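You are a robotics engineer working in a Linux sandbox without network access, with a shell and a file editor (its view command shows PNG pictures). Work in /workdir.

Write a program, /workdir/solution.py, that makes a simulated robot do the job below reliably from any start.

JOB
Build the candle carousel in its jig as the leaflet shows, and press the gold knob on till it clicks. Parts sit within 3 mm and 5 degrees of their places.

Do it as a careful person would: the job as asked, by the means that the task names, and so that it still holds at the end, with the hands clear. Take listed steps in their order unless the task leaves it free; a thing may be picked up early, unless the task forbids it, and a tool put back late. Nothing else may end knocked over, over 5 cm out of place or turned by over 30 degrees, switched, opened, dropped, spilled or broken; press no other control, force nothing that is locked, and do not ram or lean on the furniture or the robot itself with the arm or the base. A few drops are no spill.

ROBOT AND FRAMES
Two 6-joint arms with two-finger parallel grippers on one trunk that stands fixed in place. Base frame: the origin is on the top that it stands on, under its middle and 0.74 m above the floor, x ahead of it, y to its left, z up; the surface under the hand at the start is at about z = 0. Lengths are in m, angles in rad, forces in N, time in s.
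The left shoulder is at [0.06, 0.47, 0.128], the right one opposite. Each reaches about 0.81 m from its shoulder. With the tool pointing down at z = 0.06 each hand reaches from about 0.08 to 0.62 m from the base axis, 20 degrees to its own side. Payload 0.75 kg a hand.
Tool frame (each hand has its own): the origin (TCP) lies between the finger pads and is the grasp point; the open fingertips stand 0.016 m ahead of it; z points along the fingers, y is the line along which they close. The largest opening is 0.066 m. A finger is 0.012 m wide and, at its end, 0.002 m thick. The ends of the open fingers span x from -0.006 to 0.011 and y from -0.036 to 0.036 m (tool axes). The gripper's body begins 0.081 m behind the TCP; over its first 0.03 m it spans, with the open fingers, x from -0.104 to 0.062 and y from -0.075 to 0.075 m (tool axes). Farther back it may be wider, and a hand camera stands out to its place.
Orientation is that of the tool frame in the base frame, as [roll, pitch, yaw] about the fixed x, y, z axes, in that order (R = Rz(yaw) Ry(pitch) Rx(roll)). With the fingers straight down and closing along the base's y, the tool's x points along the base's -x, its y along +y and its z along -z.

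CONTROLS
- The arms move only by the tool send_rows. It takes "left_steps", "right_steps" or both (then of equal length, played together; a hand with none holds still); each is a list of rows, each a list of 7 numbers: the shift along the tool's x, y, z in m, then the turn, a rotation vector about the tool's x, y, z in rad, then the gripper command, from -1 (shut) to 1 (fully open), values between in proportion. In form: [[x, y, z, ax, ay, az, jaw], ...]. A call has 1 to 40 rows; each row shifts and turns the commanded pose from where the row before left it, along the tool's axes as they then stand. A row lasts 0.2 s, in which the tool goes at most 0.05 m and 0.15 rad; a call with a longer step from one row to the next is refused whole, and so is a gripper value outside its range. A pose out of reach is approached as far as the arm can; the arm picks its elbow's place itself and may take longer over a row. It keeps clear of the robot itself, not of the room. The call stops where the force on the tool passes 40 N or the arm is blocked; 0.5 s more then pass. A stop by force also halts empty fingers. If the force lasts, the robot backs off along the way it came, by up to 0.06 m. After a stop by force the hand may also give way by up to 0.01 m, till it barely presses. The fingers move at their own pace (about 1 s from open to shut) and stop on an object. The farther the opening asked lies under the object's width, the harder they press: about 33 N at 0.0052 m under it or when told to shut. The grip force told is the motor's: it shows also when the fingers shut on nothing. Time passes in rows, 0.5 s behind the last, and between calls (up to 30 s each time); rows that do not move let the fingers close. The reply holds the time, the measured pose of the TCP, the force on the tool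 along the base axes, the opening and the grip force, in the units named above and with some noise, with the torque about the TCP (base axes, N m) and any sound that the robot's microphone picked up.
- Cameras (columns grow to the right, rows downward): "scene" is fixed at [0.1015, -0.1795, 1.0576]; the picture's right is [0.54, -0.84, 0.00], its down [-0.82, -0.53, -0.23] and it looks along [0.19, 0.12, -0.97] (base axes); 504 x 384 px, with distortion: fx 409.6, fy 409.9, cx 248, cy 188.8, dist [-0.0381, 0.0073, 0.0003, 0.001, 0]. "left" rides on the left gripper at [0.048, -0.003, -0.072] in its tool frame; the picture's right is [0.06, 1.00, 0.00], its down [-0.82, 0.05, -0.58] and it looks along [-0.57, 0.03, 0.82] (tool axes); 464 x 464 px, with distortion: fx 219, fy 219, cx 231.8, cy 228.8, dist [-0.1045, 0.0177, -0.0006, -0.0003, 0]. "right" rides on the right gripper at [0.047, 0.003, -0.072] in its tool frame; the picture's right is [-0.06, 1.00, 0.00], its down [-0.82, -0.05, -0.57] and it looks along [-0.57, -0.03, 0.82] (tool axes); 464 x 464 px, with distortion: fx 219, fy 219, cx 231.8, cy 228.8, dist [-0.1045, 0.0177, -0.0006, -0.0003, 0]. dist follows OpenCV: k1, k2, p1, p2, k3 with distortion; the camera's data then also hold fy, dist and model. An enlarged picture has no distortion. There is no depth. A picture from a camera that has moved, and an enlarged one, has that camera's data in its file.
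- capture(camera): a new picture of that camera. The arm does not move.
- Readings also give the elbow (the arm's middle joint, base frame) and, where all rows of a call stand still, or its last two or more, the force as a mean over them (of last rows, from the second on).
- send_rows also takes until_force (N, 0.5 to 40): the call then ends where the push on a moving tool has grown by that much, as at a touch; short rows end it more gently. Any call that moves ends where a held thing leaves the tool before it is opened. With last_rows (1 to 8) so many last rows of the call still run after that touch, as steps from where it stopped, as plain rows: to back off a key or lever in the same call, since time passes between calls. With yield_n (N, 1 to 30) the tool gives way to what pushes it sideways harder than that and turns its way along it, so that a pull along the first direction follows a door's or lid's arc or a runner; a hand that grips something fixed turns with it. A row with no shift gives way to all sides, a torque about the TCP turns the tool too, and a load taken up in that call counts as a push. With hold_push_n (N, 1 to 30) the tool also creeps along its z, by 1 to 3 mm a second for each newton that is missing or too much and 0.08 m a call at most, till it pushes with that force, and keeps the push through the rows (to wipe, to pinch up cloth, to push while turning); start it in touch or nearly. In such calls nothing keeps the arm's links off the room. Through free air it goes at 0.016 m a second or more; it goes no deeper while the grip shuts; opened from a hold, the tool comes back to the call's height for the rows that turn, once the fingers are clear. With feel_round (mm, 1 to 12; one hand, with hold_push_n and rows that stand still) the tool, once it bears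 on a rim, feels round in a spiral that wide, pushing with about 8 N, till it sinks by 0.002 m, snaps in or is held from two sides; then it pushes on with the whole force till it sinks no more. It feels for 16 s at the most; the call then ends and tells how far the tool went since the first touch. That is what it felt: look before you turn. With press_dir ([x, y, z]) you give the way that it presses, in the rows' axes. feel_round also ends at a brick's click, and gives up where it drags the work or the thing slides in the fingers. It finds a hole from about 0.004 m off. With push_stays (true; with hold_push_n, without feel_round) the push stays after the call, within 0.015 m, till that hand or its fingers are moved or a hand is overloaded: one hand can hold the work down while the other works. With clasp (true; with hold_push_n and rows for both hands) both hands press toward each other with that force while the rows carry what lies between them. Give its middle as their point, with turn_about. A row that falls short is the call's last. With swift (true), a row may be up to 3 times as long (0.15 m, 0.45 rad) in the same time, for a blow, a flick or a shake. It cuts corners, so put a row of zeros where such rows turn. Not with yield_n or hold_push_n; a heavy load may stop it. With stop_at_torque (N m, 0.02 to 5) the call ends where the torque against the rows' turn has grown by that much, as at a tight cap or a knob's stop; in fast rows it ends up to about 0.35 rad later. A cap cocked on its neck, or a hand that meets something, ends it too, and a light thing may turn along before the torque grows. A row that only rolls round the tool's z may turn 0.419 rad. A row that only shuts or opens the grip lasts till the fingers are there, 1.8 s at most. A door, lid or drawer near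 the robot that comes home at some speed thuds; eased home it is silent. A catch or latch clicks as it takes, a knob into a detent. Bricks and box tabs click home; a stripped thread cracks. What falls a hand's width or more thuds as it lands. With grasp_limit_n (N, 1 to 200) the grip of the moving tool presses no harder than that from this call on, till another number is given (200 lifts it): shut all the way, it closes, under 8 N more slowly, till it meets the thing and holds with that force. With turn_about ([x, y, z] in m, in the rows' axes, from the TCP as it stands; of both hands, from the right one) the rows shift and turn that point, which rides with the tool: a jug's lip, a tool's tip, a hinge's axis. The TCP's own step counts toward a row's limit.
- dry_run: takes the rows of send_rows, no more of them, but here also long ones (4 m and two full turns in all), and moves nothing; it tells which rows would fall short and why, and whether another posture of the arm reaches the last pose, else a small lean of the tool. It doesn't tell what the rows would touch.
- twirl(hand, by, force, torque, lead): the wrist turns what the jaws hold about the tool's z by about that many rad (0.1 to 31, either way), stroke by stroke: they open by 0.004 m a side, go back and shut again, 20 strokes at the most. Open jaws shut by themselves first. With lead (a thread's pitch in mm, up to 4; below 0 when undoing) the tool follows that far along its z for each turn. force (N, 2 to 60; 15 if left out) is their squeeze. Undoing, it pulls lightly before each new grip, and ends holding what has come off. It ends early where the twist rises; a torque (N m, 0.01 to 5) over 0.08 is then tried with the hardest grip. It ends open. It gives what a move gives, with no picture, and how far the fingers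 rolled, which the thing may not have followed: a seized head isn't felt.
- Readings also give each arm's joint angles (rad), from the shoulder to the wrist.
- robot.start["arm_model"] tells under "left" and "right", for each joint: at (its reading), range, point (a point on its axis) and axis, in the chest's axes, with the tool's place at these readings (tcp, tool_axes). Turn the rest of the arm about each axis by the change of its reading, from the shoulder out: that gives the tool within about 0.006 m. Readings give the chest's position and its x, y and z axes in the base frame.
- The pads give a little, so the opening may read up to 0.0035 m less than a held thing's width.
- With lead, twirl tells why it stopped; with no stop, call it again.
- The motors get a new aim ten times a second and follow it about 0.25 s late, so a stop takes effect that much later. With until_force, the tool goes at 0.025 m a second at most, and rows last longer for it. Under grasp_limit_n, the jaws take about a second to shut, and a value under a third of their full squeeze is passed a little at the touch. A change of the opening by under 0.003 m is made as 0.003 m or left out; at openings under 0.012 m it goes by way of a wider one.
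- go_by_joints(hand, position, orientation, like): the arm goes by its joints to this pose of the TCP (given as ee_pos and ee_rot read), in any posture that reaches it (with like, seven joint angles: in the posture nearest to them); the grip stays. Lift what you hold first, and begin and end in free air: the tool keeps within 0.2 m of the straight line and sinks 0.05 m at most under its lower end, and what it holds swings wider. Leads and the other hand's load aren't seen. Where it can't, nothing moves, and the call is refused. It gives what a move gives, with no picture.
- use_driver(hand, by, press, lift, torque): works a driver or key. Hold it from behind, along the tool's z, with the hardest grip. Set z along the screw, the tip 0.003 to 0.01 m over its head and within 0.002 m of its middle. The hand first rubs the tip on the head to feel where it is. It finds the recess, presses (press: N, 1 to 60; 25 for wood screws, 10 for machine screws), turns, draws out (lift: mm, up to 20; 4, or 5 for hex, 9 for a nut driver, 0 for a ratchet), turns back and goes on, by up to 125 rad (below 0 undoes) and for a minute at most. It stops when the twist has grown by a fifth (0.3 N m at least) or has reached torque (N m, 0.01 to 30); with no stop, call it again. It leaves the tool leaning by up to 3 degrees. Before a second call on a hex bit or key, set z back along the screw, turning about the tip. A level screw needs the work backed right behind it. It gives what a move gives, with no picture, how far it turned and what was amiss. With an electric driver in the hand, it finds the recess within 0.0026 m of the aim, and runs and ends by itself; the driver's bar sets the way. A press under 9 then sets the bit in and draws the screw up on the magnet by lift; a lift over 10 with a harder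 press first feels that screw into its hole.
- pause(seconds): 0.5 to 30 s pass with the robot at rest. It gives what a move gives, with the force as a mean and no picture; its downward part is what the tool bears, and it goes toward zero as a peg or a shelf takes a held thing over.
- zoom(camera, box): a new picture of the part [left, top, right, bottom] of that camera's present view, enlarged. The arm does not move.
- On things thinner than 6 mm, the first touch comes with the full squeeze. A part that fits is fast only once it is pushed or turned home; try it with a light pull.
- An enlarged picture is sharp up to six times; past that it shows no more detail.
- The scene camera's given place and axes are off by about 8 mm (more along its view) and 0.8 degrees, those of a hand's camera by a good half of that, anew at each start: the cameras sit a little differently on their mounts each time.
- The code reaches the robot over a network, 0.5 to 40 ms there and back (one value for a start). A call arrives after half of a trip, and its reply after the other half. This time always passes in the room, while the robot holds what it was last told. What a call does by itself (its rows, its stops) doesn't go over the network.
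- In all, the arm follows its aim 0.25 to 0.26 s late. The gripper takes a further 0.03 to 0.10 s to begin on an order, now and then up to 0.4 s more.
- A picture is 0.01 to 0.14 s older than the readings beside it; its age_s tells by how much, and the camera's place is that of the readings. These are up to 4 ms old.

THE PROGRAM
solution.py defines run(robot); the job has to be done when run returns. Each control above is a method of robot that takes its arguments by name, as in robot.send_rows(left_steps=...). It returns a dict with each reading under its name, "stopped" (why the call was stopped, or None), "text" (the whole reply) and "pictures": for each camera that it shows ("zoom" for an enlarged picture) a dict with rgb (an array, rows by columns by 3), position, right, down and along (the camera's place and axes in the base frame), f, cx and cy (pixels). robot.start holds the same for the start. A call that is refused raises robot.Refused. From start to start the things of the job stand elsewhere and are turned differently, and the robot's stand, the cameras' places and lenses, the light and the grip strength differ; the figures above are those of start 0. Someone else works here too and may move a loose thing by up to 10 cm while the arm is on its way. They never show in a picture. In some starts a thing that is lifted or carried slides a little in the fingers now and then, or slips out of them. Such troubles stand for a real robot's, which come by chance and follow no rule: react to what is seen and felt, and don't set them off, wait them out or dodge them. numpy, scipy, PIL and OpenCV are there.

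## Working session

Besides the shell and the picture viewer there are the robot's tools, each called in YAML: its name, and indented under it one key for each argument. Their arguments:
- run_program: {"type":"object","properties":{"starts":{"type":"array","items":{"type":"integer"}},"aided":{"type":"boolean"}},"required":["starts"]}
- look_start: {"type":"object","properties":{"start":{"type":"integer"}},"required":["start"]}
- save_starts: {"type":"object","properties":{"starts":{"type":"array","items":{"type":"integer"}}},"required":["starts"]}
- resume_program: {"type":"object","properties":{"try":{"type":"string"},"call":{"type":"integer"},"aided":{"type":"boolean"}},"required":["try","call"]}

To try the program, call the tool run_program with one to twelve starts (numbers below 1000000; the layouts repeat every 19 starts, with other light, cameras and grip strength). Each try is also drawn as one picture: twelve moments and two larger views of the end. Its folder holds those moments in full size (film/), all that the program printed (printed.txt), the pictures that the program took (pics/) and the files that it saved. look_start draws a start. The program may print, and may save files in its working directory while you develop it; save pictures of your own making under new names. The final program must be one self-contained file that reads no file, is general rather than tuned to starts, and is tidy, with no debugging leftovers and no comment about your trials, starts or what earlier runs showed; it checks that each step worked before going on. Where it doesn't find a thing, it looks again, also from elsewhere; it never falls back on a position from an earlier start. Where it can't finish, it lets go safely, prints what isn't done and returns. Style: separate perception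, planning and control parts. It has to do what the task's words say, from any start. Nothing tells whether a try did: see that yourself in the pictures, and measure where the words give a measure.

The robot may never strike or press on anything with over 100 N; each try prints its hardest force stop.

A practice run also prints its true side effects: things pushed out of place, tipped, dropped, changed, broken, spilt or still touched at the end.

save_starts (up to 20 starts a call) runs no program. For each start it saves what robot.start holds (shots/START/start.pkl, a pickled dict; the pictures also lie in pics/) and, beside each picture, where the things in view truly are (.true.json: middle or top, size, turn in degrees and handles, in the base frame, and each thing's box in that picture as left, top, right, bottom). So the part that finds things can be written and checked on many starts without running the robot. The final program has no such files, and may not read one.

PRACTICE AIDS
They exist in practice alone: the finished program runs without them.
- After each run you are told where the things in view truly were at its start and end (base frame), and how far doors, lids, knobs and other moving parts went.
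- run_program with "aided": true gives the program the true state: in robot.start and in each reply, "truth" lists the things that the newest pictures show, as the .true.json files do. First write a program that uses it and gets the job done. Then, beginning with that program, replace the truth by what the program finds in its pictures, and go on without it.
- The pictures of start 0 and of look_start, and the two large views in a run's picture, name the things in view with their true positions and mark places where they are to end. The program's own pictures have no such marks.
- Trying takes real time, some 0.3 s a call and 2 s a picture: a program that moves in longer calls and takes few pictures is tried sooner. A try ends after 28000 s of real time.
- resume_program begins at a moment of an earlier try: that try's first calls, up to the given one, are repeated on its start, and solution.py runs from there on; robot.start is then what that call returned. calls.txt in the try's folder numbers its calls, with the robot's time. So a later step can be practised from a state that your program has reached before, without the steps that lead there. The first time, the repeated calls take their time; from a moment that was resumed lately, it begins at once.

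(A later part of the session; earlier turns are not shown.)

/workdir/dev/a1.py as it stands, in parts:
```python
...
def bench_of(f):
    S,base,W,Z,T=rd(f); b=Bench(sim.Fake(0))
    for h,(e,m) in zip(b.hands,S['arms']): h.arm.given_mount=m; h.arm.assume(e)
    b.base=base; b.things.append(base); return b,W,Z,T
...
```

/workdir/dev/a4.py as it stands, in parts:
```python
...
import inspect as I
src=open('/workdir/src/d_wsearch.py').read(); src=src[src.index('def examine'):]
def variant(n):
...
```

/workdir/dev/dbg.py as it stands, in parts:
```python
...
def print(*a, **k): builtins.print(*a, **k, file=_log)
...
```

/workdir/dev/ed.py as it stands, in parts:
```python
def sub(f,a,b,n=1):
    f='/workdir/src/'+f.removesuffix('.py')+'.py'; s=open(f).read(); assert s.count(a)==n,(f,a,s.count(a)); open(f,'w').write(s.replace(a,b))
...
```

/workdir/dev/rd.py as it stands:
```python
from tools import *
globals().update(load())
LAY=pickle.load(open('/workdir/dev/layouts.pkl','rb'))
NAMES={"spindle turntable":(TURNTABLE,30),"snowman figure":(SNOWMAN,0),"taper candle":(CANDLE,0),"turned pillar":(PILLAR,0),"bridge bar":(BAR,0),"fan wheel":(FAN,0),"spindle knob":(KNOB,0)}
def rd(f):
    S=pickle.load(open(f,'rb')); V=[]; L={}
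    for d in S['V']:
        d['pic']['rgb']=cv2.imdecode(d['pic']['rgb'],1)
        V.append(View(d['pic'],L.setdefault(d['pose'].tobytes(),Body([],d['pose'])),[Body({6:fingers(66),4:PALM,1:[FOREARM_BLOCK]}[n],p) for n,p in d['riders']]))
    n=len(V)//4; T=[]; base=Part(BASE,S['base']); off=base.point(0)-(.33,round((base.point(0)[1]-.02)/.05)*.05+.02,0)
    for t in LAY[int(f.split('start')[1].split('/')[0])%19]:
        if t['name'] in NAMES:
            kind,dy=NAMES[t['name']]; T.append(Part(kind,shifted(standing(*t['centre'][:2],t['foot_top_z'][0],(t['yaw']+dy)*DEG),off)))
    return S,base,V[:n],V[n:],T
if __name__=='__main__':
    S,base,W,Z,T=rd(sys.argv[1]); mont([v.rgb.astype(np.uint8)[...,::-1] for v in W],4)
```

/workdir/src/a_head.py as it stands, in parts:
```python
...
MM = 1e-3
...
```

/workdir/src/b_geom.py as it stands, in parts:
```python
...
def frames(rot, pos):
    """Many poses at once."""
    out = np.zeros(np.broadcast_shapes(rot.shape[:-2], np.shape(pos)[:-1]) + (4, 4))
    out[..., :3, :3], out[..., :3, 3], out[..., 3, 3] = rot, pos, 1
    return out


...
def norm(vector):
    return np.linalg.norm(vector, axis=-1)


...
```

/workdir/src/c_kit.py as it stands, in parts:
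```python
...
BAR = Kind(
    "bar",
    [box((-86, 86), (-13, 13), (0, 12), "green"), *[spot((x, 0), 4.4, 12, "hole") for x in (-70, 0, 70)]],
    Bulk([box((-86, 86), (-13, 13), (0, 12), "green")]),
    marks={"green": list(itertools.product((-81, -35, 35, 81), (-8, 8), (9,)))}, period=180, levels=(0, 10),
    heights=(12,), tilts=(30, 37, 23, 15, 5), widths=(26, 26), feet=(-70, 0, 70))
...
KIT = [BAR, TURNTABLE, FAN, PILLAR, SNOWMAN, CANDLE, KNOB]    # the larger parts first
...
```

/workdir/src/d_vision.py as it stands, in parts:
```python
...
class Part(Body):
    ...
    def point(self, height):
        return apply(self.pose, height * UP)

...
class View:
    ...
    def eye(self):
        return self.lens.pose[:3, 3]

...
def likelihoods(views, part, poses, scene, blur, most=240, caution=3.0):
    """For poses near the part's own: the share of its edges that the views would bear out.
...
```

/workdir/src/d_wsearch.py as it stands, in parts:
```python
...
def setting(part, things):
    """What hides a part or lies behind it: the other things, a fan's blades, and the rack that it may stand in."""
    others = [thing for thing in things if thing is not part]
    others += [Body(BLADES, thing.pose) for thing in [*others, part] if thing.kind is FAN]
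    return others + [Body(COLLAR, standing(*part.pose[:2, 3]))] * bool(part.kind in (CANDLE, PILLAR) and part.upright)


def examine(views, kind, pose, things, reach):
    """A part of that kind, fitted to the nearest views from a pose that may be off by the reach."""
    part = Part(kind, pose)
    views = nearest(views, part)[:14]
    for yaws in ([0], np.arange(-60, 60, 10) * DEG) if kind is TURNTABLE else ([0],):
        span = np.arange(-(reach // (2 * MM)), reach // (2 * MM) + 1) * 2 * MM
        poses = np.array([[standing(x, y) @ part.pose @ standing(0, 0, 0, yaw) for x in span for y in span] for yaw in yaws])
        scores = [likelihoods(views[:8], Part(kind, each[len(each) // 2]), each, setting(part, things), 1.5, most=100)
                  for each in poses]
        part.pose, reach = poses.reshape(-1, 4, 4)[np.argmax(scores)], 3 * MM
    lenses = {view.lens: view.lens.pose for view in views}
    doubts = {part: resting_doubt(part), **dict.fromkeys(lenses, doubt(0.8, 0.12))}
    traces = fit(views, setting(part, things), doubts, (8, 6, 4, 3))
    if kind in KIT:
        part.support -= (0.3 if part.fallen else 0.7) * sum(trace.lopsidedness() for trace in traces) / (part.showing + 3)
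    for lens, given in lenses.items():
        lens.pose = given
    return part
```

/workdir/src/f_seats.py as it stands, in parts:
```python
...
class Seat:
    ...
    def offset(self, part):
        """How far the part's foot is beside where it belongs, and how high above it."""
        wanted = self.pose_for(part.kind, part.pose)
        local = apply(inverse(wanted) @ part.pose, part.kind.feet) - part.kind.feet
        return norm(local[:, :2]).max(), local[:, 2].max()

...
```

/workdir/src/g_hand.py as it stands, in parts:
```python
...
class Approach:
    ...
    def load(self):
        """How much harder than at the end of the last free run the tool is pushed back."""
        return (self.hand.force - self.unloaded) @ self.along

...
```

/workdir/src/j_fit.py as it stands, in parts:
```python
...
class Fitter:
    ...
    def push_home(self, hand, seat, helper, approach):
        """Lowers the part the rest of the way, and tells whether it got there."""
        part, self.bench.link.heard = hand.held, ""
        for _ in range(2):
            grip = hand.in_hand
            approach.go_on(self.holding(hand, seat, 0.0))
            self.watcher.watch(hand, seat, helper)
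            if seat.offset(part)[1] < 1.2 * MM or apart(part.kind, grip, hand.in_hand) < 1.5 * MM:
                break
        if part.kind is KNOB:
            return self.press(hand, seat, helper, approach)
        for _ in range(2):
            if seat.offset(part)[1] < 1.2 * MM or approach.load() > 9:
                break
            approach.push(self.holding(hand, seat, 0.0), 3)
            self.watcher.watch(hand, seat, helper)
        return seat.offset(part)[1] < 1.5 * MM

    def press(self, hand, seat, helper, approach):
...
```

```bash
cd /workdir; ls runs | tail -8; grep -n "fan" runs/038_start85/log.txt | cut -c1-170 | sed -n 1,60p; awk 'length>125 {print FILENAME": "FNR}' src/*.py
```

```text
037_start78
037_start79
038_start80
038_start81
038_start82
038_start83
038_start84
038_start85
29:     fan [ 267.54 -219.13    0.25] lean 0.0 yaw 0 sup 0.55
46:     fan [ 267.8  -219.2     0.16] lean 0.1 yaw 0 sup 0.56
722:===== fan right Seat [ 267.8  -219.2     0.16] -> [332.23  22.08 167.5 ] open 50 grip 22/20 tilt 20 merit 1.8 t=1530 call 1087
724:  fit 273 fitting: fan 0.55 [-0.42 -0.6  -0.16  0.05  0.05 -0.01]
725:  fit 274 fitting: fan 0.55 [-0.43 -0.55 -0.21  0.06  0.08  0.05]
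726:  fit 275 fitting: fan 0.56 [-0.44 -0.58 -0.18  0.06  0.08  0.01]
727:inspect fan [ 267.36 -219.77   -0.01] lean 0.2 yaw 0 sup 0.56 moved 0.7
728:  fit 276 fitting: fan 0.58 [-0.47  0.52 -0.55  0.02  0.06 -1.45]
729:  fit 277 fitting: fan 0.58 [-0.53  0.31 -0.27  0.01  0.04 -3.51]
730:  fit 278 fitting: fan 0.58 [-0.49  0.47 -0.49  0.02  0.06  2.44]
731:inspect fan [ 266.83 -219.46   -0.28] lean 0.2 yaw -3 sup 0.58 moved 0.7
734:  fit 279 fitting: fan 0.00 [ 0.  0.  0. -0. -0.  0.]
735:  fit 280 fitting: fan 0.00 [ 0.  0.  0. -0. -0.  0.]
736:  fit 281 fitting: fan 0.00 [ 0.  0.  0.  0. -0.  0.]
737:!!!!! the fan isn't where it was @ inspect call 1098
738:Mishap: the fan isn't where it was.
759:     fan [ 181.5  -220.68    0.26] lean 0.2 yaw 0 sup 0.58
761:===== fan left Seat [ 181.5  -220.68    0.26] -> [332.23  22.08 167.5 ] open 50 grip 22/42 tilt 42 merit 3.6 t=1635 call 1175
763:  fit 282 fitting: fan 0.58 [-0.39 -0.01 -0.8   0.05 -0.05 -2.98]
764:  fit 283 fitting: fan 0.58 [-0.39  0.   -0.81  0.05 -0.05 -3.09]
765:  fit 284 fitting: fan 0.58 [-0.4   0.03 -0.78  0.05 -0.06 -2.96]
766:inspect fan [ 181.11 -220.68   -0.54] lean 0.1 yaw -3 sup 0.58 moved 0.9
767:  fit 285 fitting: fan 0.58 [ 0.35 -0.48 -0.34  0.13 -0.05  0.09]
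768:  fit 286 fitting: fan 0.57 [ 0.35 -0.49 -0.35  0.13 -0.05  0.1 ]
769:  fit 287 fitting: fan 0.57 [ 0.35 -0.49 -0.35  0.13 -0.06  0.08]
770:inspect fan [ 181.46 -221.17   -0.89] lean 0.1 yaw -3 sup 0.57 moved 0.7
773:  fit 288 fitting: fan 0.60 [-0.24  0.03  0.27  0.2  -0.05  0.12]
774:  fit 289 fitting: fan 0.60 [-0.23  0.02  0.27  0.2  -0.06  0.11]
775:  fit 290 fitting: fan 0.60 [-0.24  0.03  0.27  0.2  -0.05  0.13]
776:inspect fan [ 181.22 -221.13   -0.62] lean 0.3 yaw -3 sup 0.60 moved 0.4
781:  fit 291 fitting: fan 0.57 [-0.24  1.76  0.77  0.39 -0.08 -0.  ]
782:  fit 292 fitting: fan 0.56 [-0.01 -0.01 -0.   -0.02 -0.11 -0.  ]
783:  fit 293 fitting: fan 0.55 [-0.22  1.69  1.74  0.27 -0.11 -0.  ]
784:  fit 294 fitting: fan 0.55 [ 0.2  -1.74 -0.47 -8.43 -1.13 -0.03]
785:  fit 295 fitting: fan 0.57 [-0.79  6.24  2.25 10.44  1.14  0.03]
787:  fit 296 fitting: fan 0.50 [-0.39 -0.29  0.05 -0.77  0.29 -0.  ]; lens 0.54 [-0.22  0.17  0.18 -0.06  0.14 -0.12]; lens 0.64 [-0.49 -0.68  0.22  0.03 -0.02 -0.05]; t
788:  fit 297 fitting: fan 0.51 [-0.41 -0.29  0.01 -0.39  0.45 -0.  ]; lens 0.54 [-0.25  0.16  0.2  -0.06  0.13 -0.12]; lens 0.64 [-0.45 -0.64  0.16  0.03 -0.01 -0.05]; t
789:  fit 298 fitting: fan 0.51 [-2.42  3.46  1.89  8.06  4.73 -0.01]; lens 0.56 [-0.32  0.14  0.24 -0.09  0.12 -0.15]; lens 0.62 [-0.31 -0.48  0.06  0.01  0.   -0.05]; t
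790:  fit 299 fitting: fan 0.51 [-0.65  0.13  0.11  0.37  0.83 -0.01]; lens 0.54 [-0.27  0.15  0.22 -0.07  0.13 -0.13]; lens 0.63 [-0.44 -0.61  0.18  0.02 -0.01 -0.05]; t
791:  fit 300 fitting: fan 0.51 [ 1.18 -3.17 -1.35 -8.32 -3.69  0.  ]; lens 0.55 [-0.12  0.07  0.28  0.01  0.17 -0.08]; lens 0.64 [-0.55 -0.67  0.37  0.02 -0.03 -0.05]; t
798:  fit 301 fitting: fan 0.54 [-0.46 -0.22  0.2   0.26  0.6   0.01]; lens 0.51 [-0.38 -0.21  0.33  0.05 -0.02 -0.04]; lens 0.62 [-0.16 -0.24  0.78  0.04  0.1  -0.08]; t
799:  fit 302 fitting: fan 0.53 [-0.42 -0.22 -0.   -0.18  0.34  0.  ]; lens 0.50 [-0.35 -0.21  0.33  0.05 -0.02 -0.04]; lens 0.62 [-0.16 -0.25  0.78  0.05  0.11 -0.09]; t
800:  fit 303 fitting: fan 0.53 [-1.6   1.92  1.19  5.42  3.28  0.06]; lens 0.51 [-0.38 -0.21  0.28  0.01 -0.01 -0.04]; lens 0.61 [-0.15 -0.2   0.67  0.05  0.1  -0.09]; t
801:  fit 304 fitting: fan 0.54 [ 1.1  -3.17 -1.33 -7.53 -3.48 -0.07]; lens 0.51 [-0.32 -0.23  0.3   0.07  0.01 -0.03]; lens 0.62 [-0.21 -0.25  0.77  0.05  0.1  -0.09]; t
802:  fit 305 fitting: fan 0.52 [-3.3   4.83  1.79 12.59  6.94  0.13]; lens 0.54 [-0.5  -0.37  0.38 -0.09 -0.08 -0.06]; lens 0.57 [ 0.1   0.15  0.3   0.03  0.12 -0.08]; t
805:  fit 306 fitting: fan 0.51 [-0.56 -0.2  -0.14 -0.12  0.22 -0.  ]; lens 0.44 [-0.39 -0.18  0.09 -0.06  0.06 -0.04]; lens 0.58 [-0.17 -0.5   0.37  0.12  0.07 -0.08]; t
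806:  fit 307 fitting: fan 0.51 [-0.54 -0.32  0.09 -0.14  0.28 -0.  ]; lens 0.45 [-0.39 -0.21  0.17 -0.06  0.05 -0.04]; lens 0.58 [-0.22 -0.56  0.46  0.12  0.07 -0.08]; t
807:  fit 308 fitting: fan 0.50 [-1.46  1.27  2.01  3.6   2.2   0.03]; lens 0.44 [-0.47 -0.25  0.19 -0.1   0.04 -0.04]; lens 0.58 [-0.14 -0.5   0.35  0.12  0.07 -0.08]; t
808:  fit 309 fitting: fan 0.52 [-3.65  5.17  1.48 13.2   7.15  0.11]; lens 0.48 [-0.83 -0.32  0.51 -0.11 -0.08 -0.08]; lens 0.58 [ 0.22 -0.06  0.05  0.07  0.11 -0.06]; t
809:  fit 310 fitting: fan 0.51 [ 1.05 -3.28 -0.59 -7.87 -3.71 -0.07]; lens 0.44 [-0.32 -0.21  0.15 -0.02  0.08 -0.03]; lens 0.58 [-0.25 -0.56  0.43  0.13  0.06 -0.08]; t
812:  fit 311 fitting: fan 0.51 [-0.6  -0.76  0.3  -0.09  0.35 -0.  ]; lens 0.44 [-0.16 -1.14  0.59  0.07  0.02 -0.07]; lens 0.45 [-0.81  0.2   0.56 -0.02 -0.01 -0.34]; t
813:  fit 312 fitting: fan 0.51 [-0.77 -0.4   0.   -0.14  0.29 -0.  ]; lens 0.45 [-0.15 -1.15  0.59  0.07  0.03 -0.07]; lens 0.46 [-0.81  0.19  0.58 -0.02 -0.01 -0.34]; t
814:  fit 313 fitting: fan 0.50 [-0.04 -1.77  0.2  -2.61 -0.97 -0.02]; lens 0.43 [-0.13 -1.18  0.55  0.08  0.02 -0.07]; lens 0.45 [-0.77  0.21  0.55 -0.02 -0.   -0.34]; t
815:  fit 314 fitting: fan 0.49 [-2.31  2.66  2.09  7.4   4.18  0.04]; lens 0.44 [-0.2  -0.95  0.55  0.    0.02 -0.07]; lens 0.44 [-0.79  0.1   0.52 -0.01 -0.01 -0.34]; t
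816:  fit 315 fitting: fan 0.26 [-1.96  3.57  0.48  4.96  2.38  0.08]; lens 0.30 [ 0.44 -0.85  0.38 -0.2   0.05 -0.01]; lens 0.34 [-1.24 -0.24  0.26  0.03 -0.09 -0.33]; t
819:  fit 316 fitting: fan 0.50 [-0.88 -0.15  0.23 -0.37  0.18 -0.01]; lens 0.46 [-0.18 -0.81  0.74 -0.04  0.08 -0.06]; lens 0.47 [-1.21  0.16  1.32 -0.09 -0.05 -0.29]; t
820:  fit 317 fitting: fan 0.51 [-0.78 -0.4   0.02 -0.09  0.36 -0.01]; lens 0.46 [-0.21 -0.83  0.76 -0.04  0.09 -0.06]; lens 0.48 [-1.22  0.22  1.28 -0.09 -0.05 -0.3 ]; t
821:  fit 318 fitting: fan 0.51 [-0.14 -1.65  0.22 -4.06 -1.72 -0.01]; lens 0.46 [-0.2  -0.88  0.79 -0.03  0.07 -0.06]; lens 0.48 [-1.24  0.23  1.46 -0.1  -0.04 -0.29]; t
822:  fit 319 fitting: fan 0.52 [-1.77  1.57  2.15  3.49  2.31 -0.01]; lens 0.46 [-0.23 -0.74  0.73 -0.05  0.08 -0.06]; lens 0.49 [-1.22  0.13  1.24 -0.08 -0.05 -0.29]; t
823:  fit 320 fitting: fan 0.53 [-3.25  4.84  2.61 10.38  5.49  0.02]; lens 0.48 [-0.26 -0.56  0.64 -0.22 -0.02 -0.05]; lens 0.49 [-1.19  0.05  0.92 -0.05 -0.06 -0.29]; t
src/f_seats.py: 79
src/f_seats.py: 123
src/i_scout.py: 37
src/j_fit.py: 59
src/k_job.py: 80
```

```bash
cd /workdir; cat dev/lg.py | head -120; cat dev/dbg.py | head -60
```

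```text
# ---- logging hooks
import traceback
def _wrap(cls, name, before=None, after=None):
    old = getattr(cls, name)
    def new(self, *a, **k):
        x = before(self, *a, **k) if before else None
        try: r = old(self, *a, **k)
        except Trouble as e:
            if not getattr(e, "told", 0):
                e.told = 1; print("!!!!!", e, "@", "/".join(f.name for f in traceback.extract_tb(e.__traceback__) if f.name not in ("new", "_s", "_c")), f"call {CALLS[0]}")
            raise
        if after: after(self, r, x, *a, **k)
        return r
    setattr(cls, name, new)
CALLS = [0]; BENCH = []
def _cnt(s, *a, **k): CALLS[0] += 1
_wrap(Link, "call", _cnt)
def _T(): return f"t={BENCH[0].link.reply['t']:.0f} call {CALLS[0]}"
def _P(p): return f"{p.kind.name} {p.point(0)/MM} lean {lean_of(p.pose)/DEG:.1f} yaw {yaw_of(p.pose)/DEG:.0f} sup {p.support:.2f}{' seated' if p.seat else ''}"
_wrap(Bench, "__init__", None, lambda s, r, x, *a: BENCH.append(s))
_wrap(Bench, "calibrate", None, lambda s, r, x: print("calibrated", _T(), _P(s.base)))
_wrap(Fitter, "make", lambda s, m: print("=====", m.part.kind.name, m.hand.side, type(m.seat).__name__, m.part.point(0)/MM, "->", m.seat.pose[:3, 3]/MM, f"open {m.opening/MM:.0f} grip {apply(inverse(m.part.pose) @ m.tool, PAD)[2]/MM:.0f}/{180-lean_of(inverse(m.part.pose) @ m.tool)/DEG:.0f} tilt {180-lean_of(m.tool)/DEG:.0f} merit {m.merit:.1f}", _T()))
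_wrap(Fitter, "grasp", None, lambda s, r, x, h, *a: print("gripped", f"{h.opening/MM:.1f}", _T()))
_wrap(Watcher, "inspect", lambda s, h, p, r: p.pose, lambda s, r, x, h, p, reach: print("inspect", _P(p), "moved", f"{apart(p.kind, x, p.pose)/MM:.1f}"))
def _w(s, r, x, h, seat=None, helper=None):
    p = h.held; d = apart(p.kind, x, h.in_hand) / MM
    if d > 6: print("slid", f"{d:.1f}", twist_between(x, h.in_hand) / doubt(1, 1))
    print("watch", f"{p.support:.2f} d={d:.1f}", (np.array(seat.offset(p)) / MM, f"lean {lean_of(inverse(seat.pose) @ p.pose)/DEG:.1f}") if seat else p.point(0) / MM, f"w={h.opening/MM:.1f} fz={h.force[2]:.1f}", "" if helper or not seat else "nohelp", _T())
_wrap(Watcher, "watch", lambda s, h, *a: h.in_hand, _w)
_gfit = Glance.fit
def _gf(s, starts, doubts, *a, **k):
    _gfit(s, starts, doubts, *a, **k)
    if sys._getframe(1).f_code.co_name == "confirm":
        seat = sys._getframe(1).f_locals["seat"]; print("confirm", f"{s.part.support:.2f}", np.array(seat.offset(s.part)) / MM, f"lean {lean_of(inverse(seat.pose) @ s.part.pose)/DEG:.1f}", _T())
Glance.fit = _gf
def _tk(s, r, x):
    print("stock", len(s.wide), "views", f"cpu {time.process_time()-x:.0f}", _T())
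    for p in s.bench.things:
        if p.kind is not RACK: print("    ", _P(p))
def _tk0(s):
    if KEEP:
        pickle.dump(dict(base=s.bench.base.pose, arms=[(h.arm.errors, h.arm.given_mount) for h in s.bench.hands], things=[(p.kind.name, p.pose, p.seat is not None) for p in s.bench.things],
          V=[dict(pic={k: (cv2.imencode('.png', x)[1] if k == 'rgb' else x) for k, x in v.pic.items()}, pose=v.lens.pose, riders=[(len(r.solids), r.pose) for r in v.riders]) for v in s.wide + s.close]), open(f"round{CALLS[0]:04d}.pkl", "wb"))
    return time.process_time()
KEEP = True
_wrap(Stocktaking, "take", _tk0, _tk)
for _n in ("run", "go_on", "push"):
    _wrap(Approach, _n, None, lambda s, r, x, goal, *a, _n=_n: print("   ", _n, r if r is False else "", f"short {s.short_of(goal)/MM:.1f} miss {s.miss(goal, [PAD])/MM:.1f} load {s.load():.1f}"))
for _n in ("clear", "put_away", "back_out", "release", "withdraw", "press", "set_down"):
    _wrap(Fitter, _n, lambda s, h, *a, _n=_n, **k: print(">", _n, h.side, _T()))
for _c_, _n in ((Planner, "move"), (Planner, "move_aside"), (Job, "plan"), (Scout, "survey"), (Bench, "park")):
    _wrap(_c_, _n, lambda *a: time.process_time(), lambda s, r, x, *a, _n=_n: time.process_time() - x > 8 and print("slow", _n, f"{time.process_time()-x:.0f}"))
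for _c_, _n in ((Job, "build"), (Scout, "survey"), (Bench, "calibrate")):
    def _mk(old):
        def new(self):
            try: return old(self)
            except (ValueError, IndexError): print("!!!!! BUG", traceback.format_exc()); raise
        return new
    setattr(_c_, _n, _mk(getattr(_c_, _n)))
_run = run
def run(robot):
    try: _run(robot)
    except BaseException:
        print(traceback.format_exc()); builtins.print(traceback.format_exc()[-400:])
    finally:
        print("CPU", f"{time.process_time():.0f}", _T()); save()
def _jb(s, j): return s.tool, s.link.reply["t"]
_wrap(Hand, "jump", _jb, lambda s, r, x, j: print("   jump", s.side, f"{norm(s.tool[:3,3]-x[0][:3,3])/MM:.1f} mm {s.link.reply['t']-x[1]:.1f} s", s.link.reply.get("stopped")))
# ---- development hooks
import pickle, time, sys
np.set_printoptions(precision=2, suppress=True, linewidth=200)
_fit, _N, DUMP = fit, [0], False
def _dump(d):
    pickle.dump(d, open(f'fit{d["n"]:03d}.pkl', 'wb'))
def _overlay(view, traces):
    im = view.rgb.astype(np.uint8)[..., ::-1].copy()
    for t in traces:
        if t.view is view:
            t.update(); ok = t.met() & (t.weight > .1)
            for p, o in zip(t.pixels, ok):
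                cv2.circle(im, tuple(int(x) for x in p * 16), 12, (255, 120, 0) if o else (255, 0, 255), -1, cv2.LINE_AA, 4)
    return im
def fit(views, scene, doubts, reaches, anchors=(), expected=None):
    before = {b: b.pose for b in doubts}
    traces = _fit(views, scene, doubts, reaches, anchors, expected)
    if reaches[-1] <= 2:
        _N[0] += 1
        name = lambda b: b.kind.name if hasattr(b, "kind") else "fingers" if b.solids else "lens"
        print(f"  fit {_N[0]} {sys._getframe(1).f_code.co_name}:", "; ".join(
            f"{name(b)} {b.support:.2f}" + (f" {twist_between((expected or before).get(b, before[b]), b.pose) / doubt(1, 1)}" if b in doubts else "") for b in [*doubts, *anchors]))
        cv2.imwrite(f"fit{_N[0]:03d}.jpg", np.hstack([cv2.resize(_overlay(v, traces), (464, 464)) for v in views]), [1, 88])
        if DUMP: _dump(dict(n=_N[0], views=[dict(pic={k: (cv2.imencode('.png', x)[1] if k == 'rgb' else x) for k, x in v.pic.items()}, lens=id(v.lens), pose=v.lens.pose, riders=[(r.solids is PALM, len(r.solids), r.solids[0].corners[0, 1], r.pose) for r in v.riders]) for v in views],
                         scene=[(name(b), b.pose, b in doubts, b in anchors) for b in scene]))
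    return traces
_vinit = View.__init__
def _vi(self, picture, lens, riders=()):
    _vinit(self, picture, lens, riders); self.pic = picture
View.__init__ = _vi
SENDS=[]
_send=Hand.send
def _s(self,commands,**o):
    q0,c0,t0=self.joints,self.command,self.link.reply["t"]
    try: _send(self,commands,**o)
    finally: SENDS.append(dict(side=self.side,q0=q0,c0=c0,t0=t0,cmds=np.array(commands),c=self.command,q=self.joints,t=self.link.reply["t"],by=sys._getframe(1).f_code.co_name,held=self.held and self.held.kind.name,w=self.opening,g=self.link.reply[self.side+"_grasp_force"],f=self.link.reply[self.side+"_ft_force"]))
Hand.send=_s
def save():
    pickle.dump(SENDS, open("sends.pkl", "wb"))
NAMES = {"spindle turntable": (TURNTABLE, 30), "snowman figure": (SNOWMAN, 0), "taper candle": (CANDLE, 0), "turned pillar": (PILLAR, 0),
         "bridge bar": (BAR, 0), "fan wheel": (FAN, 0), "spindle knob": (KNOB, 0)}
import builtins
_log = open("log.txt", "w", buffering=1)
def print(*a, **k): builtins.print(*a, **k, file=_log)
def truth_parts(bench, truth):
    for t in truth:
        if t["name"] in NAMES:
            kind, dy = NAMES[t["name"]]
            p = Part(kind, standing(*t["centre"][:2], t["foot_top_z"][0], (t["yaw"] + dy) * DEG))
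            p.pose=shifted(p.pose,bench.base.point(0)-(.33,round((bench.base.point(0)[1]-.02)/.05)*.05+.02,0))
            if not any(o.kind is kind and norm(o.point(0) - p.point(0)) < .012 for o in bench.things):
                bench.things.append(p)
                if kind in (CANDLE, PILLAR): bench.things.append(Part(RACK, standing(*p.pose[:2,3], 0, 90 * DEG)))
    bench.surveyed = True
def truth_of(reply):
    t = reply["truth"]
    return t["things"] if isinstance(t, dict) else t

_call=Link.call
def _c(self,name,**a):
```

```bash
cd /workdir; sed -n 776,1100p runs/038_start85/log.txt | grep -v "  fit " | cut -c1-130 | sed -n 1,75p; echo; echo "final fan watch heights over recent runs:"; for d in runs/03[5-8]_*; do awk '/===== fan/{f=1} /===== knob/{f=0} f&&/^watch/{w=$0} f&&/^confirm/{print FILENAME, substr(w,1,75), "|", substr($0,1,40)}' $d/log.txt; done | cut -c6-
```

```text
inspect fan [ 181.22 -221.13   -0.62] lean 0.3 yaw -3 sup 0.60 moved 0.4
    run  short 0.3 miss 1.9 load 0.0
    run  short 0.8 miss 1.2 load 0.0
    run  short 0.2 miss 0.6 load 0.0
gripped 30.1 t=1690 call 1191
watch 0.56 d=1.9 [ 180.05 -218.3    43.98] w=30.1 fz=-3.7  t=1692 call 1194
watch 0.51 d=0.5 (array([ 1.7 , 58.27]), 'lean 0.7') w=30.1 fz=1.2  t=1702 call 1200
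    run  short 0.7 miss 1.0 load 0.0
    run  short -0.5 miss 1.5 load 0.0
    run  short -0.9 miss 1.7 load 0.0
    run  short 0.2 miss 0.9 load 0.0
    run  short -1.7 miss 0.6 load 0.0
watch 0.53 d=0.3 (array([ 0.61, 37.49]), 'lean 0.6') w=30.1 fz=2.2  t=1720 call 1209
    go_on  short -0.0 miss 0.9 load 0.1
watch 0.51 d=0.2 (array([ 0.91, 31.91]), 'lean 0.4') w=30.1 fz=2.3  t=1726 call 1214
    go_on  short 1.0 miss 2.7 load 3.8
watch 0.51 d=0.6 (array([2.75, 1.3 ]), 'lean 0.8') w=30.1 fz=6.0  t=1740 call 1224
    push  short 1.2 miss 1.5 load 7.7
watch 0.51 d=0.4 (array([0.87, 1.67]), 'lean 1.3') w=30.1 fz=9.9  t=1748 call 1229
    push  short 1.7 miss 0.6 load 9.6
watch 0.53 d=0.3 (array([0.54, 1.76]), 'lean 1.0') w=30.1 fz=11.8  t=1756 call 1234
    run  short 0.1 miss 0.5 load 0.0
watch 0.51 d=0.8 (array([ 1.08, 38.1 ]), 'lean 0.6') w=30.1 fz=2.4  t=1764 call 1239
    go_on  short -2.4 miss 0.7 load -1.0
watch 0.50 d=0.2 (array([ 0.51, 29.66]), 'lean 0.3') w=30.1 fz=1.4  t=1773 call 1244
    go_on  short 0.8 miss 2.4 load 4.6
watch 0.52 d=0.8 (array([1.93, 1.47]), 'lean 1.1') w=30.1 fz=7.0  t=1785 call 1254
    push  short 1.3 miss 1.7 load 7.5
watch 0.53 d=0.4 (array([2.12, 1.38]), 'lean 1.0') w=30.1 fz=9.9  t=1794 call 1259
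    push  short 1.4 miss 0.5 load 9.3
watch 0.55 d=0.5 (array([0.51, 1.75]), 'lean 1.1') w=30.1 fz=11.7  t=1801 call 1264
    run  short 0.7 miss 0.2 load 0.0
watch 0.53 d=0.9 (array([ 0.96, 39.02]), 'lean 1.0') w=30.1 fz=1.9  t=1810 call 1269
    go_on  short -4.8 miss 1.4 load -1.0
watch 0.50 d=0.5 (array([ 0.76, 26.73]), 'lean 0.4') w=30.1 fz=0.9  t=1816 call 1274
    go_on  short 0.5 miss 1.8 load -0.3
watch 0.52 d=1.1 (array([1.65, 1.51]), 'lean 1.3') w=30.1 fz=1.6  t=1828 call 1281
    push  short 1.4 miss 1.6 load 6.5
watch 0.54 d=0.4 (array([1.83, 1.42]), 'lean 1.0') w=30.1 fz=8.4  t=1834 call 1286
    push  short 1.3 miss 0.5 load 7.0
watch 0.51 d=0.3 (array([0.52, 1.72]), 'lean 1.0') w=30.1 fz=8.9  t=1840 call 1291
    run  short 0.8 miss 0.2 load 0.0
watch 0.50 d=0.7 (array([ 1.64, 39.2 ]), 'lean 0.3') w=30.1 fz=1.2  t=1849 call 1296
    go_on  short -1.0 miss 2.2 load 0.4
watch 0.50 d=0.6 (array([ 0.62, 30.64]), 'lean 0.8') w=30.1 fz=1.6  t=1855 call 1301
> back_out left t=1865 call 1303
watch 0.58 d=1.2 [333.76  24.51 222.41] w=30.1 fz=-3.3  t=1866 call 1306
watch 0.51 d=0.6 (array([ 2.53, 58.28]), 'lean 1.1') w=30.1 fz=-0.8  t=1872 call 1312
    run  short 1.1 miss 0.9 load 0.0
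    run  short -0.3 miss 1.3 load 0.0
    run  short -1.3 miss 1.4 load 0.0
    run  short 0.9 miss 0.6 load 0.0
watch 0.49 d=0.4 (array([ 0.31, 40.11]), 'lean 0.4') w=30.1 fz=1.6  t=1885 call 1320
    go_on  short -0.6 miss 0.7 load 0.4
watch 0.48 d=0.3 (array([ 0.58, 31.44]), 'lean 0.2') w=30.1 fz=2.0  t=1892 call 1326
    go_on  short 0.9 miss 1.2 load 5.5
watch 0.52 d=0.9 (array([0.21, 0.27]), 'lean 1.2') w=30.1 fz=7.1  t=1904 call 1336
> release left t=1904 call 1336
confirm 0.61 [ 0.3  -0.21] lean 0.3 t=1915 call 1343
===== knob left Seat [186.06 -27.19   0.45] -> [332.54  21.72 193.12] open 38 grip 12/35 tilt 35 merit 1.6 t=1915 call 1343
   jump left 0.1 mm 0.8 s None
inspect knob [186.77 -26.83  -0.14] lean 0.2 yaw 13 sup 0.63 moved 1.0
inspect knob [186.85 -27.    -0.43] lean 0.4 yaw 11 sup 0.68 moved 0.5
    run  short 0.4 miss 1.2 load 0.0
    run  short 0.0 miss 0.4 load 0.0
inspect knob [186.48 -26.79   0.07] lean 0.6 yaw 8 sup 0.61 moved 0.7
    run  short 0.1 miss 1.7 load 0.0
    run  short -0.8 miss 0.4 load 0.0
gripped 18.7 t=1934 call 1358
watch 0.62 d=0.7 [186.41 -27.15  44.57] w=18.7 fz=-3.4  t=1936 call 1361
watch 0.61 d=1.0 (array([ 1.33, 37.75]), 'lean 0.3') w=18.7 fz=-1.3  t=1944 call 1367
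    run  short 0.6 miss 0.3 load 0.0
watch 0.64 d=0.5 (array([ 0.43, 13.49]), 'lean 0.4') w=18.7 fz=0.4  t=1952 call 1372
    go_on  short -0.6 miss 0.6 load 1.0
watch 0.57 d=0.8 (array([0.41, 5.96]), 'lean 0.9') w=18.7 fz=1.4  t=1955 call 1377

final fan watch heights over recent runs:
035_start67/log.txt watch 0.60 d=1.1 (array([ 0.7 , -0.08]), 'lean 0.0') w=30.4 fz=4.7  t=1465  | confirm 0.70 [0.4  0.14] lean 0.2 t=1476
035_start68/log.txt watch 0.66 d=0.8 (array([0.32, 0.04]), 'lean 1.2') w=30.8 fz=5.3  t=1341 ca | confirm 0.74 [ 0.34 -0.14] lean 0.1 t=13
036_start69/log.txt watch 0.68 d=0.9 (array([ 0.17, -0.13]), 'lean 0.7') w=30.1 fz=4.2  t=1168  | confirm 0.73 [ 0.22 -0.14] lean 0.3 t=11
036_start70/log.txt watch 0.68 d=1.1 (array([ 0.61, -0.11]), 'lean 1.2') w=30.2 fz=5.3  t=1612  | confirm 0.73 [ 0.33 -0.17] lean 0.2 t=16
036_start71/log.txt watch 0.65 d=0.9 (array([0.26, 0.06]), 'lean 0.7') w=30.4 fz=4.9  t=1211 ca | confirm 0.74 [0.19 0.1 ] lean 0.1 t=1216
036_start72/log.txt watch 0.63 d=0.2 (array([1.39, 0.45]), 'lean 1.1') w=30.8 fz=6.2  t=1363 ca | confirm 0.70 [0.02 0.13] lean 0.5 t=1370
036_start73/log.txt watch 0.68 d=0.9 (array([ 0.41, -0.04]), 'lean 0.4') w=30.3 fz=1.5  t=1111  | confirm 0.73 [0.26 0.16] lean 0.3 t=1116
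036_start74/log.txt watch 0.70 d=0.9 (array([ 0.37, -0.17]), 'lean 0.2') w=30.6 fz=4.2  t=1119  | confirm 0.71 [ 0.39 -0.16] lean 0.5 t=11
037_start70/log.txt watch 0.66 d=0.8 (array([ 0.17, -0.02]), 'lean 0.4') w=30.0 fz=4.6  t=1184  | confirm 0.72 [ 0.36 -0.07] lean 0.3 t=11
037_start75/log.txt watch 0.59 d=0.5 (array([0.47, 0.25]), 'lean 0.7') w=30.2 fz=3.7  t=1340 ca | confirm 0.70 [0.22 1.36] lean 0.8 t=1349
037_start76/log.txt watch 0.66 d=0.6 (array([0.32, 0.45]), 'lean 1.2') w=30.2 fz=6.0  t=1555 ca | confirm 0.70 [ 0.26 -0.1 ] lean 0.1 t=15
037_start77/log.txt watch 0.67 d=0.8 (array([ 0.29, -0.15]), 'lean 0.3') w=30.9 fz=2.9  t=1145  | confirm 0.72 [ 0.07 -0.15] lean 0.6 t=11
037_start78/log.txt watch 0.60 d=1.1 (array([ 0.41, -0.16]), 'lean 0.3') w=30.6 fz=4.2  t=1210  | confirm 0.67 [ 0.52 -0.04] lean 0.2 t=12
037_start79/log.txt watch 0.62 d=0.6 (array([0.54, 0.1 ]), 'lean 0.2') w=31.0 fz=2.8  t=1081 ca | confirm 0.69 [ 0.24 -0.14] lean 0.4 t=10
038_start80/log.txt watch 0.60 d=0.5 (array([0.27, 0.33]), 'lean 1.0') w=30.1 fz=8.0  t=1360 ca | confirm 0.73 [ 0.18 -0.19] lean 0.4 t=13
038_start81/log.txt watch 0.66 d=1.2 (array([ 0.36, -0.05]), 'lean 0.1') w=30.8 fz=11.7  t=1347 | confirm 0.72 [ 0.5  -0.29] lean 0.1 t=13
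038_start82/log.txt watch 0.68 d=0.8 (array([ 0.3 , -0.05]), 'lean 0.5') w=30.2 fz=2.8  t=1137  | confirm 0.70 [0.17 0.03] lean 0.3 t=1142
038_start83/log.txt watch 0.65 d=1.0 (array([ 0.45, -0.01]), 'lean 0.9') w=30.9 fz=4.2  t=1161  | confirm 0.71 [0.46 0.26] lean 0.2 t=1167
038_start84/log.txt watch 0.65 d=0.6 (array([0.96, 0.41]), 'lean 0.5') w=30.8 fz=-0.5  t=1383 c | confirm 0.71 [1.08 1.09] lean 0.9 t=1388
038_start85/log.txt watch 0.52 d=0.9 (array([0.21, 0.27]), 'lean 1.2') w=30.1 fz=7.1  t=1904 ca | confirm 0.61 [ 0.3  -0.21] lean 0.3 t=19
```

```bash
cd /workdir; grep -n "bar\|Mishap\|stock\|slid" runs/038_start80/log.txt | grep -v "  fit " | cut -c1-150 | head -40; ls runs/038_start80/*.pkl; cat dev/a1.py
```

```text
26:stock 10 views cpu 37 t=169 call 108
29:     bar [ 509.67 -156.24   -0.91] lean 0.3 yaw -64 sup 0.96
488:===== bar right Seat [ 509.67 -156.24   -0.91] -> [ 333.53 -181.86  147.  ] open 44 grip 12/30 tilt 30 merit 2.3 t=1062 call 784
491:inspect bar [ 509.14 -157.1    -0.37] lean 2.5 yaw -64 sup 0.96 moved 1.4
493:inspect bar [ 508.89 -156.89   -0.32] lean 1.0 yaw -64 sup 0.97 moved 0.5
499:!!!!! the bar isn't where it was @ inspect call 797
500:Mishap: the bar isn't where it was.
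505:stock 14 views cpu 35 t=1178 call 873
508:     bar [ 507.05 -165.98   -1.59] lean 0.4 yaw -64 sup 0.48
523:===== bar right Seat [ 507.05 -165.98   -1.59] -> [ 333.53 -181.86  147.  ] open 44 grip 12/30 tilt 30 merit 2.3 t=1178 call 873
528:inspect bar [ 506.45 -166.16   -0.88] lean 0.9 yaw -64 sup 0.56 moved 1.8
532:inspect bar [ 506.31 -166.26   -0.96] lean 1.0 yaw -64 sup 0.56 moved 0.3
538:inspect bar [ 506.44 -166.14   -0.68] lean 1.0 yaw -64 sup 0.56 moved 0.4
549:slid 44.0 [ 37.9    0.05 -21.98   0.47  -0.95  -0.19]
668:stock 4 views cpu 23 t=1476 call 1129
671:     bar [ 333.47 -181.89  147.44] lean 0.0 yaw -90 sup 1.14 seated
runs/038_start80/round0108.pkl
runs/038_start80/round0873.pkl
runs/038_start80/round1129.pkl
runs/038_start80/sends.pkl
from rd import *
import sim0 as sim
def bench_of(f):
    S,base,W,Z,T=rd(f); b=Bench(sim.Fake(0))
    for h,(e,m) in zip(b.hands,S['arms']): h.arm.given_mount=m; h.arm.assume(e)
    b.base=base; b.things.append(base); return b,W,Z,T
for f in sys.argv[1:] if __name__=="__main__" else ():
    b,W,Z,T=bench_of(f); t=time.time(); Stocktaking(b,W,Z).take()
    print(f,f'{time.time()-t:.0f}s',' '.join(f"{p.kind.name[:2]}{p.support:.2f}/"+(f"{min(norm(p.point(0)-q.point(0)) for q in T if q.kind is p.kind)/MM:.0f}/{lean_of(p.pose)/DEG:.0f}" if p.kind in KIT else '') for p in b.things if p.kind is not RACK), flush=True)
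```

```bash
cd /workdir/dev; cat rd.py | head -30; python3 - <<'E'
from ed import *
sub('d_wsearch.py','''        part.pose, reach = poses.reshape(-1, 4, 4)[np.argmax(scores)], 3 * MM
''','''        part.pose, reach = poses.reshape(-1, 4, 4)[np.argmax(scores)], 3 * MM
    if kind is BAR:    # its long sides fit however far it is slid along them
        poses = part.pose @ frames(np.eye(3), np.outer(np.arange(-100, 101, 2) * MM, (1, 0, 0)))
        part.pose = poses[likelihoods(views[:8], part, poses, setting(part, things), 1.5).argmax()]
''')
sub('j_fit.py','''        return seat.offset(part)[1] < 1.5 * MM
''','''        return seat.offset(part)[1] < (2 if approach.load() > 6 else 1.5) * MM
''')
E
cat ed.py
```

```text
from tools import *
globals().update(load())
LAY=pickle.load(open('/workdir/dev/layouts.pkl','rb'))
NAMES={"spindle turntable":(TURNTABLE,30),"snowman figure":(SNOWMAN,0),"taper candle":(CANDLE,0),"turned pillar":(PILLAR,0),"bridge bar":(BAR,0),"fan wheel":(FAN,0),"spindle knob":(KNOB,0)}
def rd(f):
    S=pickle.load(open(f,'rb')); V=[]; L={}
    for d in S['V']:
        d['pic']['rgb']=cv2.imdecode(d['pic']['rgb'],1)
        V.append(View(d['pic'],L.setdefault(d['pose'].tobytes(),Body([],d['pose'])),[Body({6:fingers(66),4:PALM,1:[FOREARM_BLOCK]}[n],p) for n,p in d['riders']]))
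    n=len(V)//4; T=[]; base=Part(BASE,S['base']); off=base.point(0)-(.33,round((base.point(0)[1]-.02)/.05)*.05+.02,0)
    for t in LAY[int(f.split('start')[1].split('/')[0])%19]:
        if t['name'] in NAMES:
            kind,dy=NAMES[t['name']]; T.append(Part(kind,shifted(standing(*t['centre'][:2],t['foot_top_z'][0],(t['yaw']+dy)*DEG),off)))
    return S,base,V[:n],V[n:],T
if __name__=='__main__':
    S,base,W,Z,T=rd(sys.argv[1]); mont([v.rgb.astype(np.uint8)[...,::-1] for v in W],4)
def sub(f,a,b,n=1):
    f='/workdir/src/'+f.removesuffix('.py')+'.py'; s=open(f).read(); assert s.count(a)==n,(f,a,s.count(a)); open(f,'w').write(s.replace(a,b))
def between(f,a,b,new):
    f='/workdir/src/'+f.removesuffix('.py')+'.py'; s=open(f).read(); assert s.count(a)==1,(f,a,s.count(a)); i=s.index(a); j=s.index(b,i) if b else len(s); open(f,'w').write(s[:i]+new+s[j:])
```

```bash
cd /workdir/dev; cat > t_bar.py <<'E'
from a1 import *
import glob
for f in ['../runs/038_start80/round0873.pkl']+sorted(glob.glob('../runs/03[78]_*/round*.pkl')):
    S=pickle.load(open(f,'rb')); bars=[(p,s) for n,p,s in S['things'] if n=='bar']
    if not bars: continue
    b,W,Z,T=bench_of(f); K={k.name:k for k in KIT}
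    things=[b.base]+[Part(K[n],p) for n,p,s in S['things'] if n in K and n!='bar']
    t=time.time(); p=examine(Z,BAR,bars[0][0],things,5*MM)
    print(f[8:],bars[0][1],f'{p.support:.2f} moved {norm(p.point(0)-bars[0][0][:3,3])/MM:.1f} {time.time()-t:.1f}s',flush=True)
E
python3 t_bar.py; cd ..; sed -n 79p src/f_seats.py; sed -n 123p src/f_seats.py; sed -n 37p src/i_scout.py; sed -n 59p src/j_fit.py; sed -n 80p src/k_job.py; awk 'length>120' src/*.py | wc -l
```

```text
038_start80/round0873.pkl False 0.95 moved 52.2 0.9s
037_start70/round1002.pkl True 0.80 moved 0.9 0.7s
037_start75/round0141.pkl False 0.89 moved 0.4 0.8s
037_start75/round0817.pkl False 0.03 moved 102.8 0.8s
037_start75/round1072.pkl True 0.86 moved 0.6 1.1s
037_start76/round1108.pkl True 0.90 moved 1.0 1.1s
037_start76/round1321.pkl True 0.79 moved 1.1 0.9s
037_start76/round1438.pkl True 0.74 moved 1.2 0.9s
037_start76/round1547.pkl True 0.82 moved 1.4 0.8s
037_start76/round1687.pkl True 0.84 moved 1.1 0.7s
037_start77/round0961.pkl True 0.81 moved 1.4 0.8s
037_start77/round1043.pkl True 0.83 moved 0.8 0.7s
037_start78/round1079.pkl True 0.77 moved 1.5 0.8s
037_start79/round0932.pkl True 0.87 moved 0.6 0.7s
038_start80/round0873.pkl False 0.95 moved 52.2 0.8s
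038_start80/round1129.pkl True 0.89 moved 1.5 0.7s
038_start81/round0142.pkl False 0.98 moved 0.2 1.0s
038_start81/round0839.pkl False 0.15 moved 84.1 0.7s
038_start81/round1155.pkl True 0.85 moved 0.8 0.7s
038_start82/round1004.pkl True 0.87 moved 1.4 0.7s
038_start83/round1045.pkl True 0.84 moved 1.6 0.8s
038_start84/round1138.pkl True 0.86 moved 1.3 0.8s
038_start85/round0141.pkl False 0.94 moved 0.3 0.8s
038_start85/round1175.pkl True 0.93 moved 0.8 1.0s
038_start85/round1424.pkl True 0.75 moved 1.3 0.7s
                     [(above_pillars + SPINDLE_TOP, 1.5), (above_pillars + SHAFT_TOP, 0.7), (PILLAR_TOP - PILLAR_HEAD, 0.8)])]
            + [low_grip(kind, kind.heights[0], tilt, -1 - tilt) for tilt in np.radians([55, 62, 70, 80, 95, 110]) if kind.lying])
            self.search(kind, self.likely(kind, np.unique(np.abs(kind.lying + np.array([-11, 0, 11]) * DEG)), (0, 0.008, 0.016)))
        scores = [likelihoods(self.wide, Part(part.kind, typical), poses, scene, 2.0, caution=40) for typical, poses in groups]
        print("Not done, still to fit: " + ", ".join(missing) if missing else "The carousel is built and its knob pressed on.")
17
```

```bash
cd /workdir; awk 'length>120 {print FILENAME":"FNR": "$0}' src/*.py
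```

```text
src/c_kit.py:50:      Lathe([(11.1, BASE_TOP, "gold"), (11.1, WASHER_TOP), (3.85, WASHER_TOP), (3.85, 42.6), (2.3, PIN_TOP), (0, PIN_TOP)]),
src/c_kit.py:77:     [Lathe([(0, 0, "white"), (11, 0), (11, 9.4), (12.85, 14.9), (12.7, 19.9), (11.25, 23.3), (8.9, 27, "red"), (10.1, 27),
src/c_kit.py:131: RACK = Kind("rack", [box((-33, 33), (-17, 17), (0, 20), "walnut")], Bulk([box((-33, 33), (-18, 18), (0, 21), "walnut")]))
src/d_vision.py:421:     """The base that stands near the middle, up to quarter turns. The view's lens, which may be far off, is fitted to it."""
src/d_vision.py:422:     base = Part(BASE, best_place(view, BASE, [standing(*middle, yaw) for yaw in np.arange(0, 90, 9) * DEG], [], 0.04)[0])
src/d_wsearch.py:56:     """A kind's poses at the origin with the given leans and lowest points, turned in steps that move its marks little."""
src/d_wsearch.py:104:         poses = np.array([[standing(x, y) @ part.pose @ standing(0, 0, 0, yaw) for x in span for y in span] for yaw in yaws])
src/d_wsearch.py:115:         part.support -= (0.3 if part.fallen else 0.7) * sum(trace.lopsidedness() for trace in traces) / (part.showing + 3)
src/f_seats.py:79:                      [(above_pillars + SPINDLE_TOP, 1.5), (above_pillars + SHAFT_TOP, 0.7), (PILLAR_TOP - PILLAR_HEAD, 0.8)])]
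src/f_seats.py:123:             + [low_grip(kind, kind.heights[0], tilt, -1 - tilt) for tilt in np.radians([55, 62, 70, 80, 95, 110]) if kind.lying])
src/f_seats.py:288:         return self.relay(kind, self.ways_to_pick(parts, keys), Planner(future).ways_to_place(kind, step[1], keys), later)
src/g_hand.py:177:         view, tools = View(self.link.robot.start["pictures"][self.side], Body([], self.arm.mount)), self.arm.tool(joints)
src/i_scout.py:37:             self.search(kind, self.likely(kind, np.unique(np.abs(kind.lying + np.array([-11, 0, 11]) * DEG)), (0, 0.008, 0.016)))
src/i_scout.py:106:                 end_for_end = examine(self.close, kind, part.pose @ frame(about(1, np.pi), 2 * kind.centre), others, 4 * MM)
src/j_fit.py:59:         scores = [likelihoods(self.wide, Part(part.kind, typical), poses, scene, 2.0, caution=40) for typical, poses in groups]
src/j_fit.py:368:         """Sets the held part down on the table and lets go; standing and well clear of all else, if that can be done."""
src/k_job.py:80:         print("Not done, still to fit: " + ", ".join(missing) if missing else "The carousel is built and its knob pressed on.")
```

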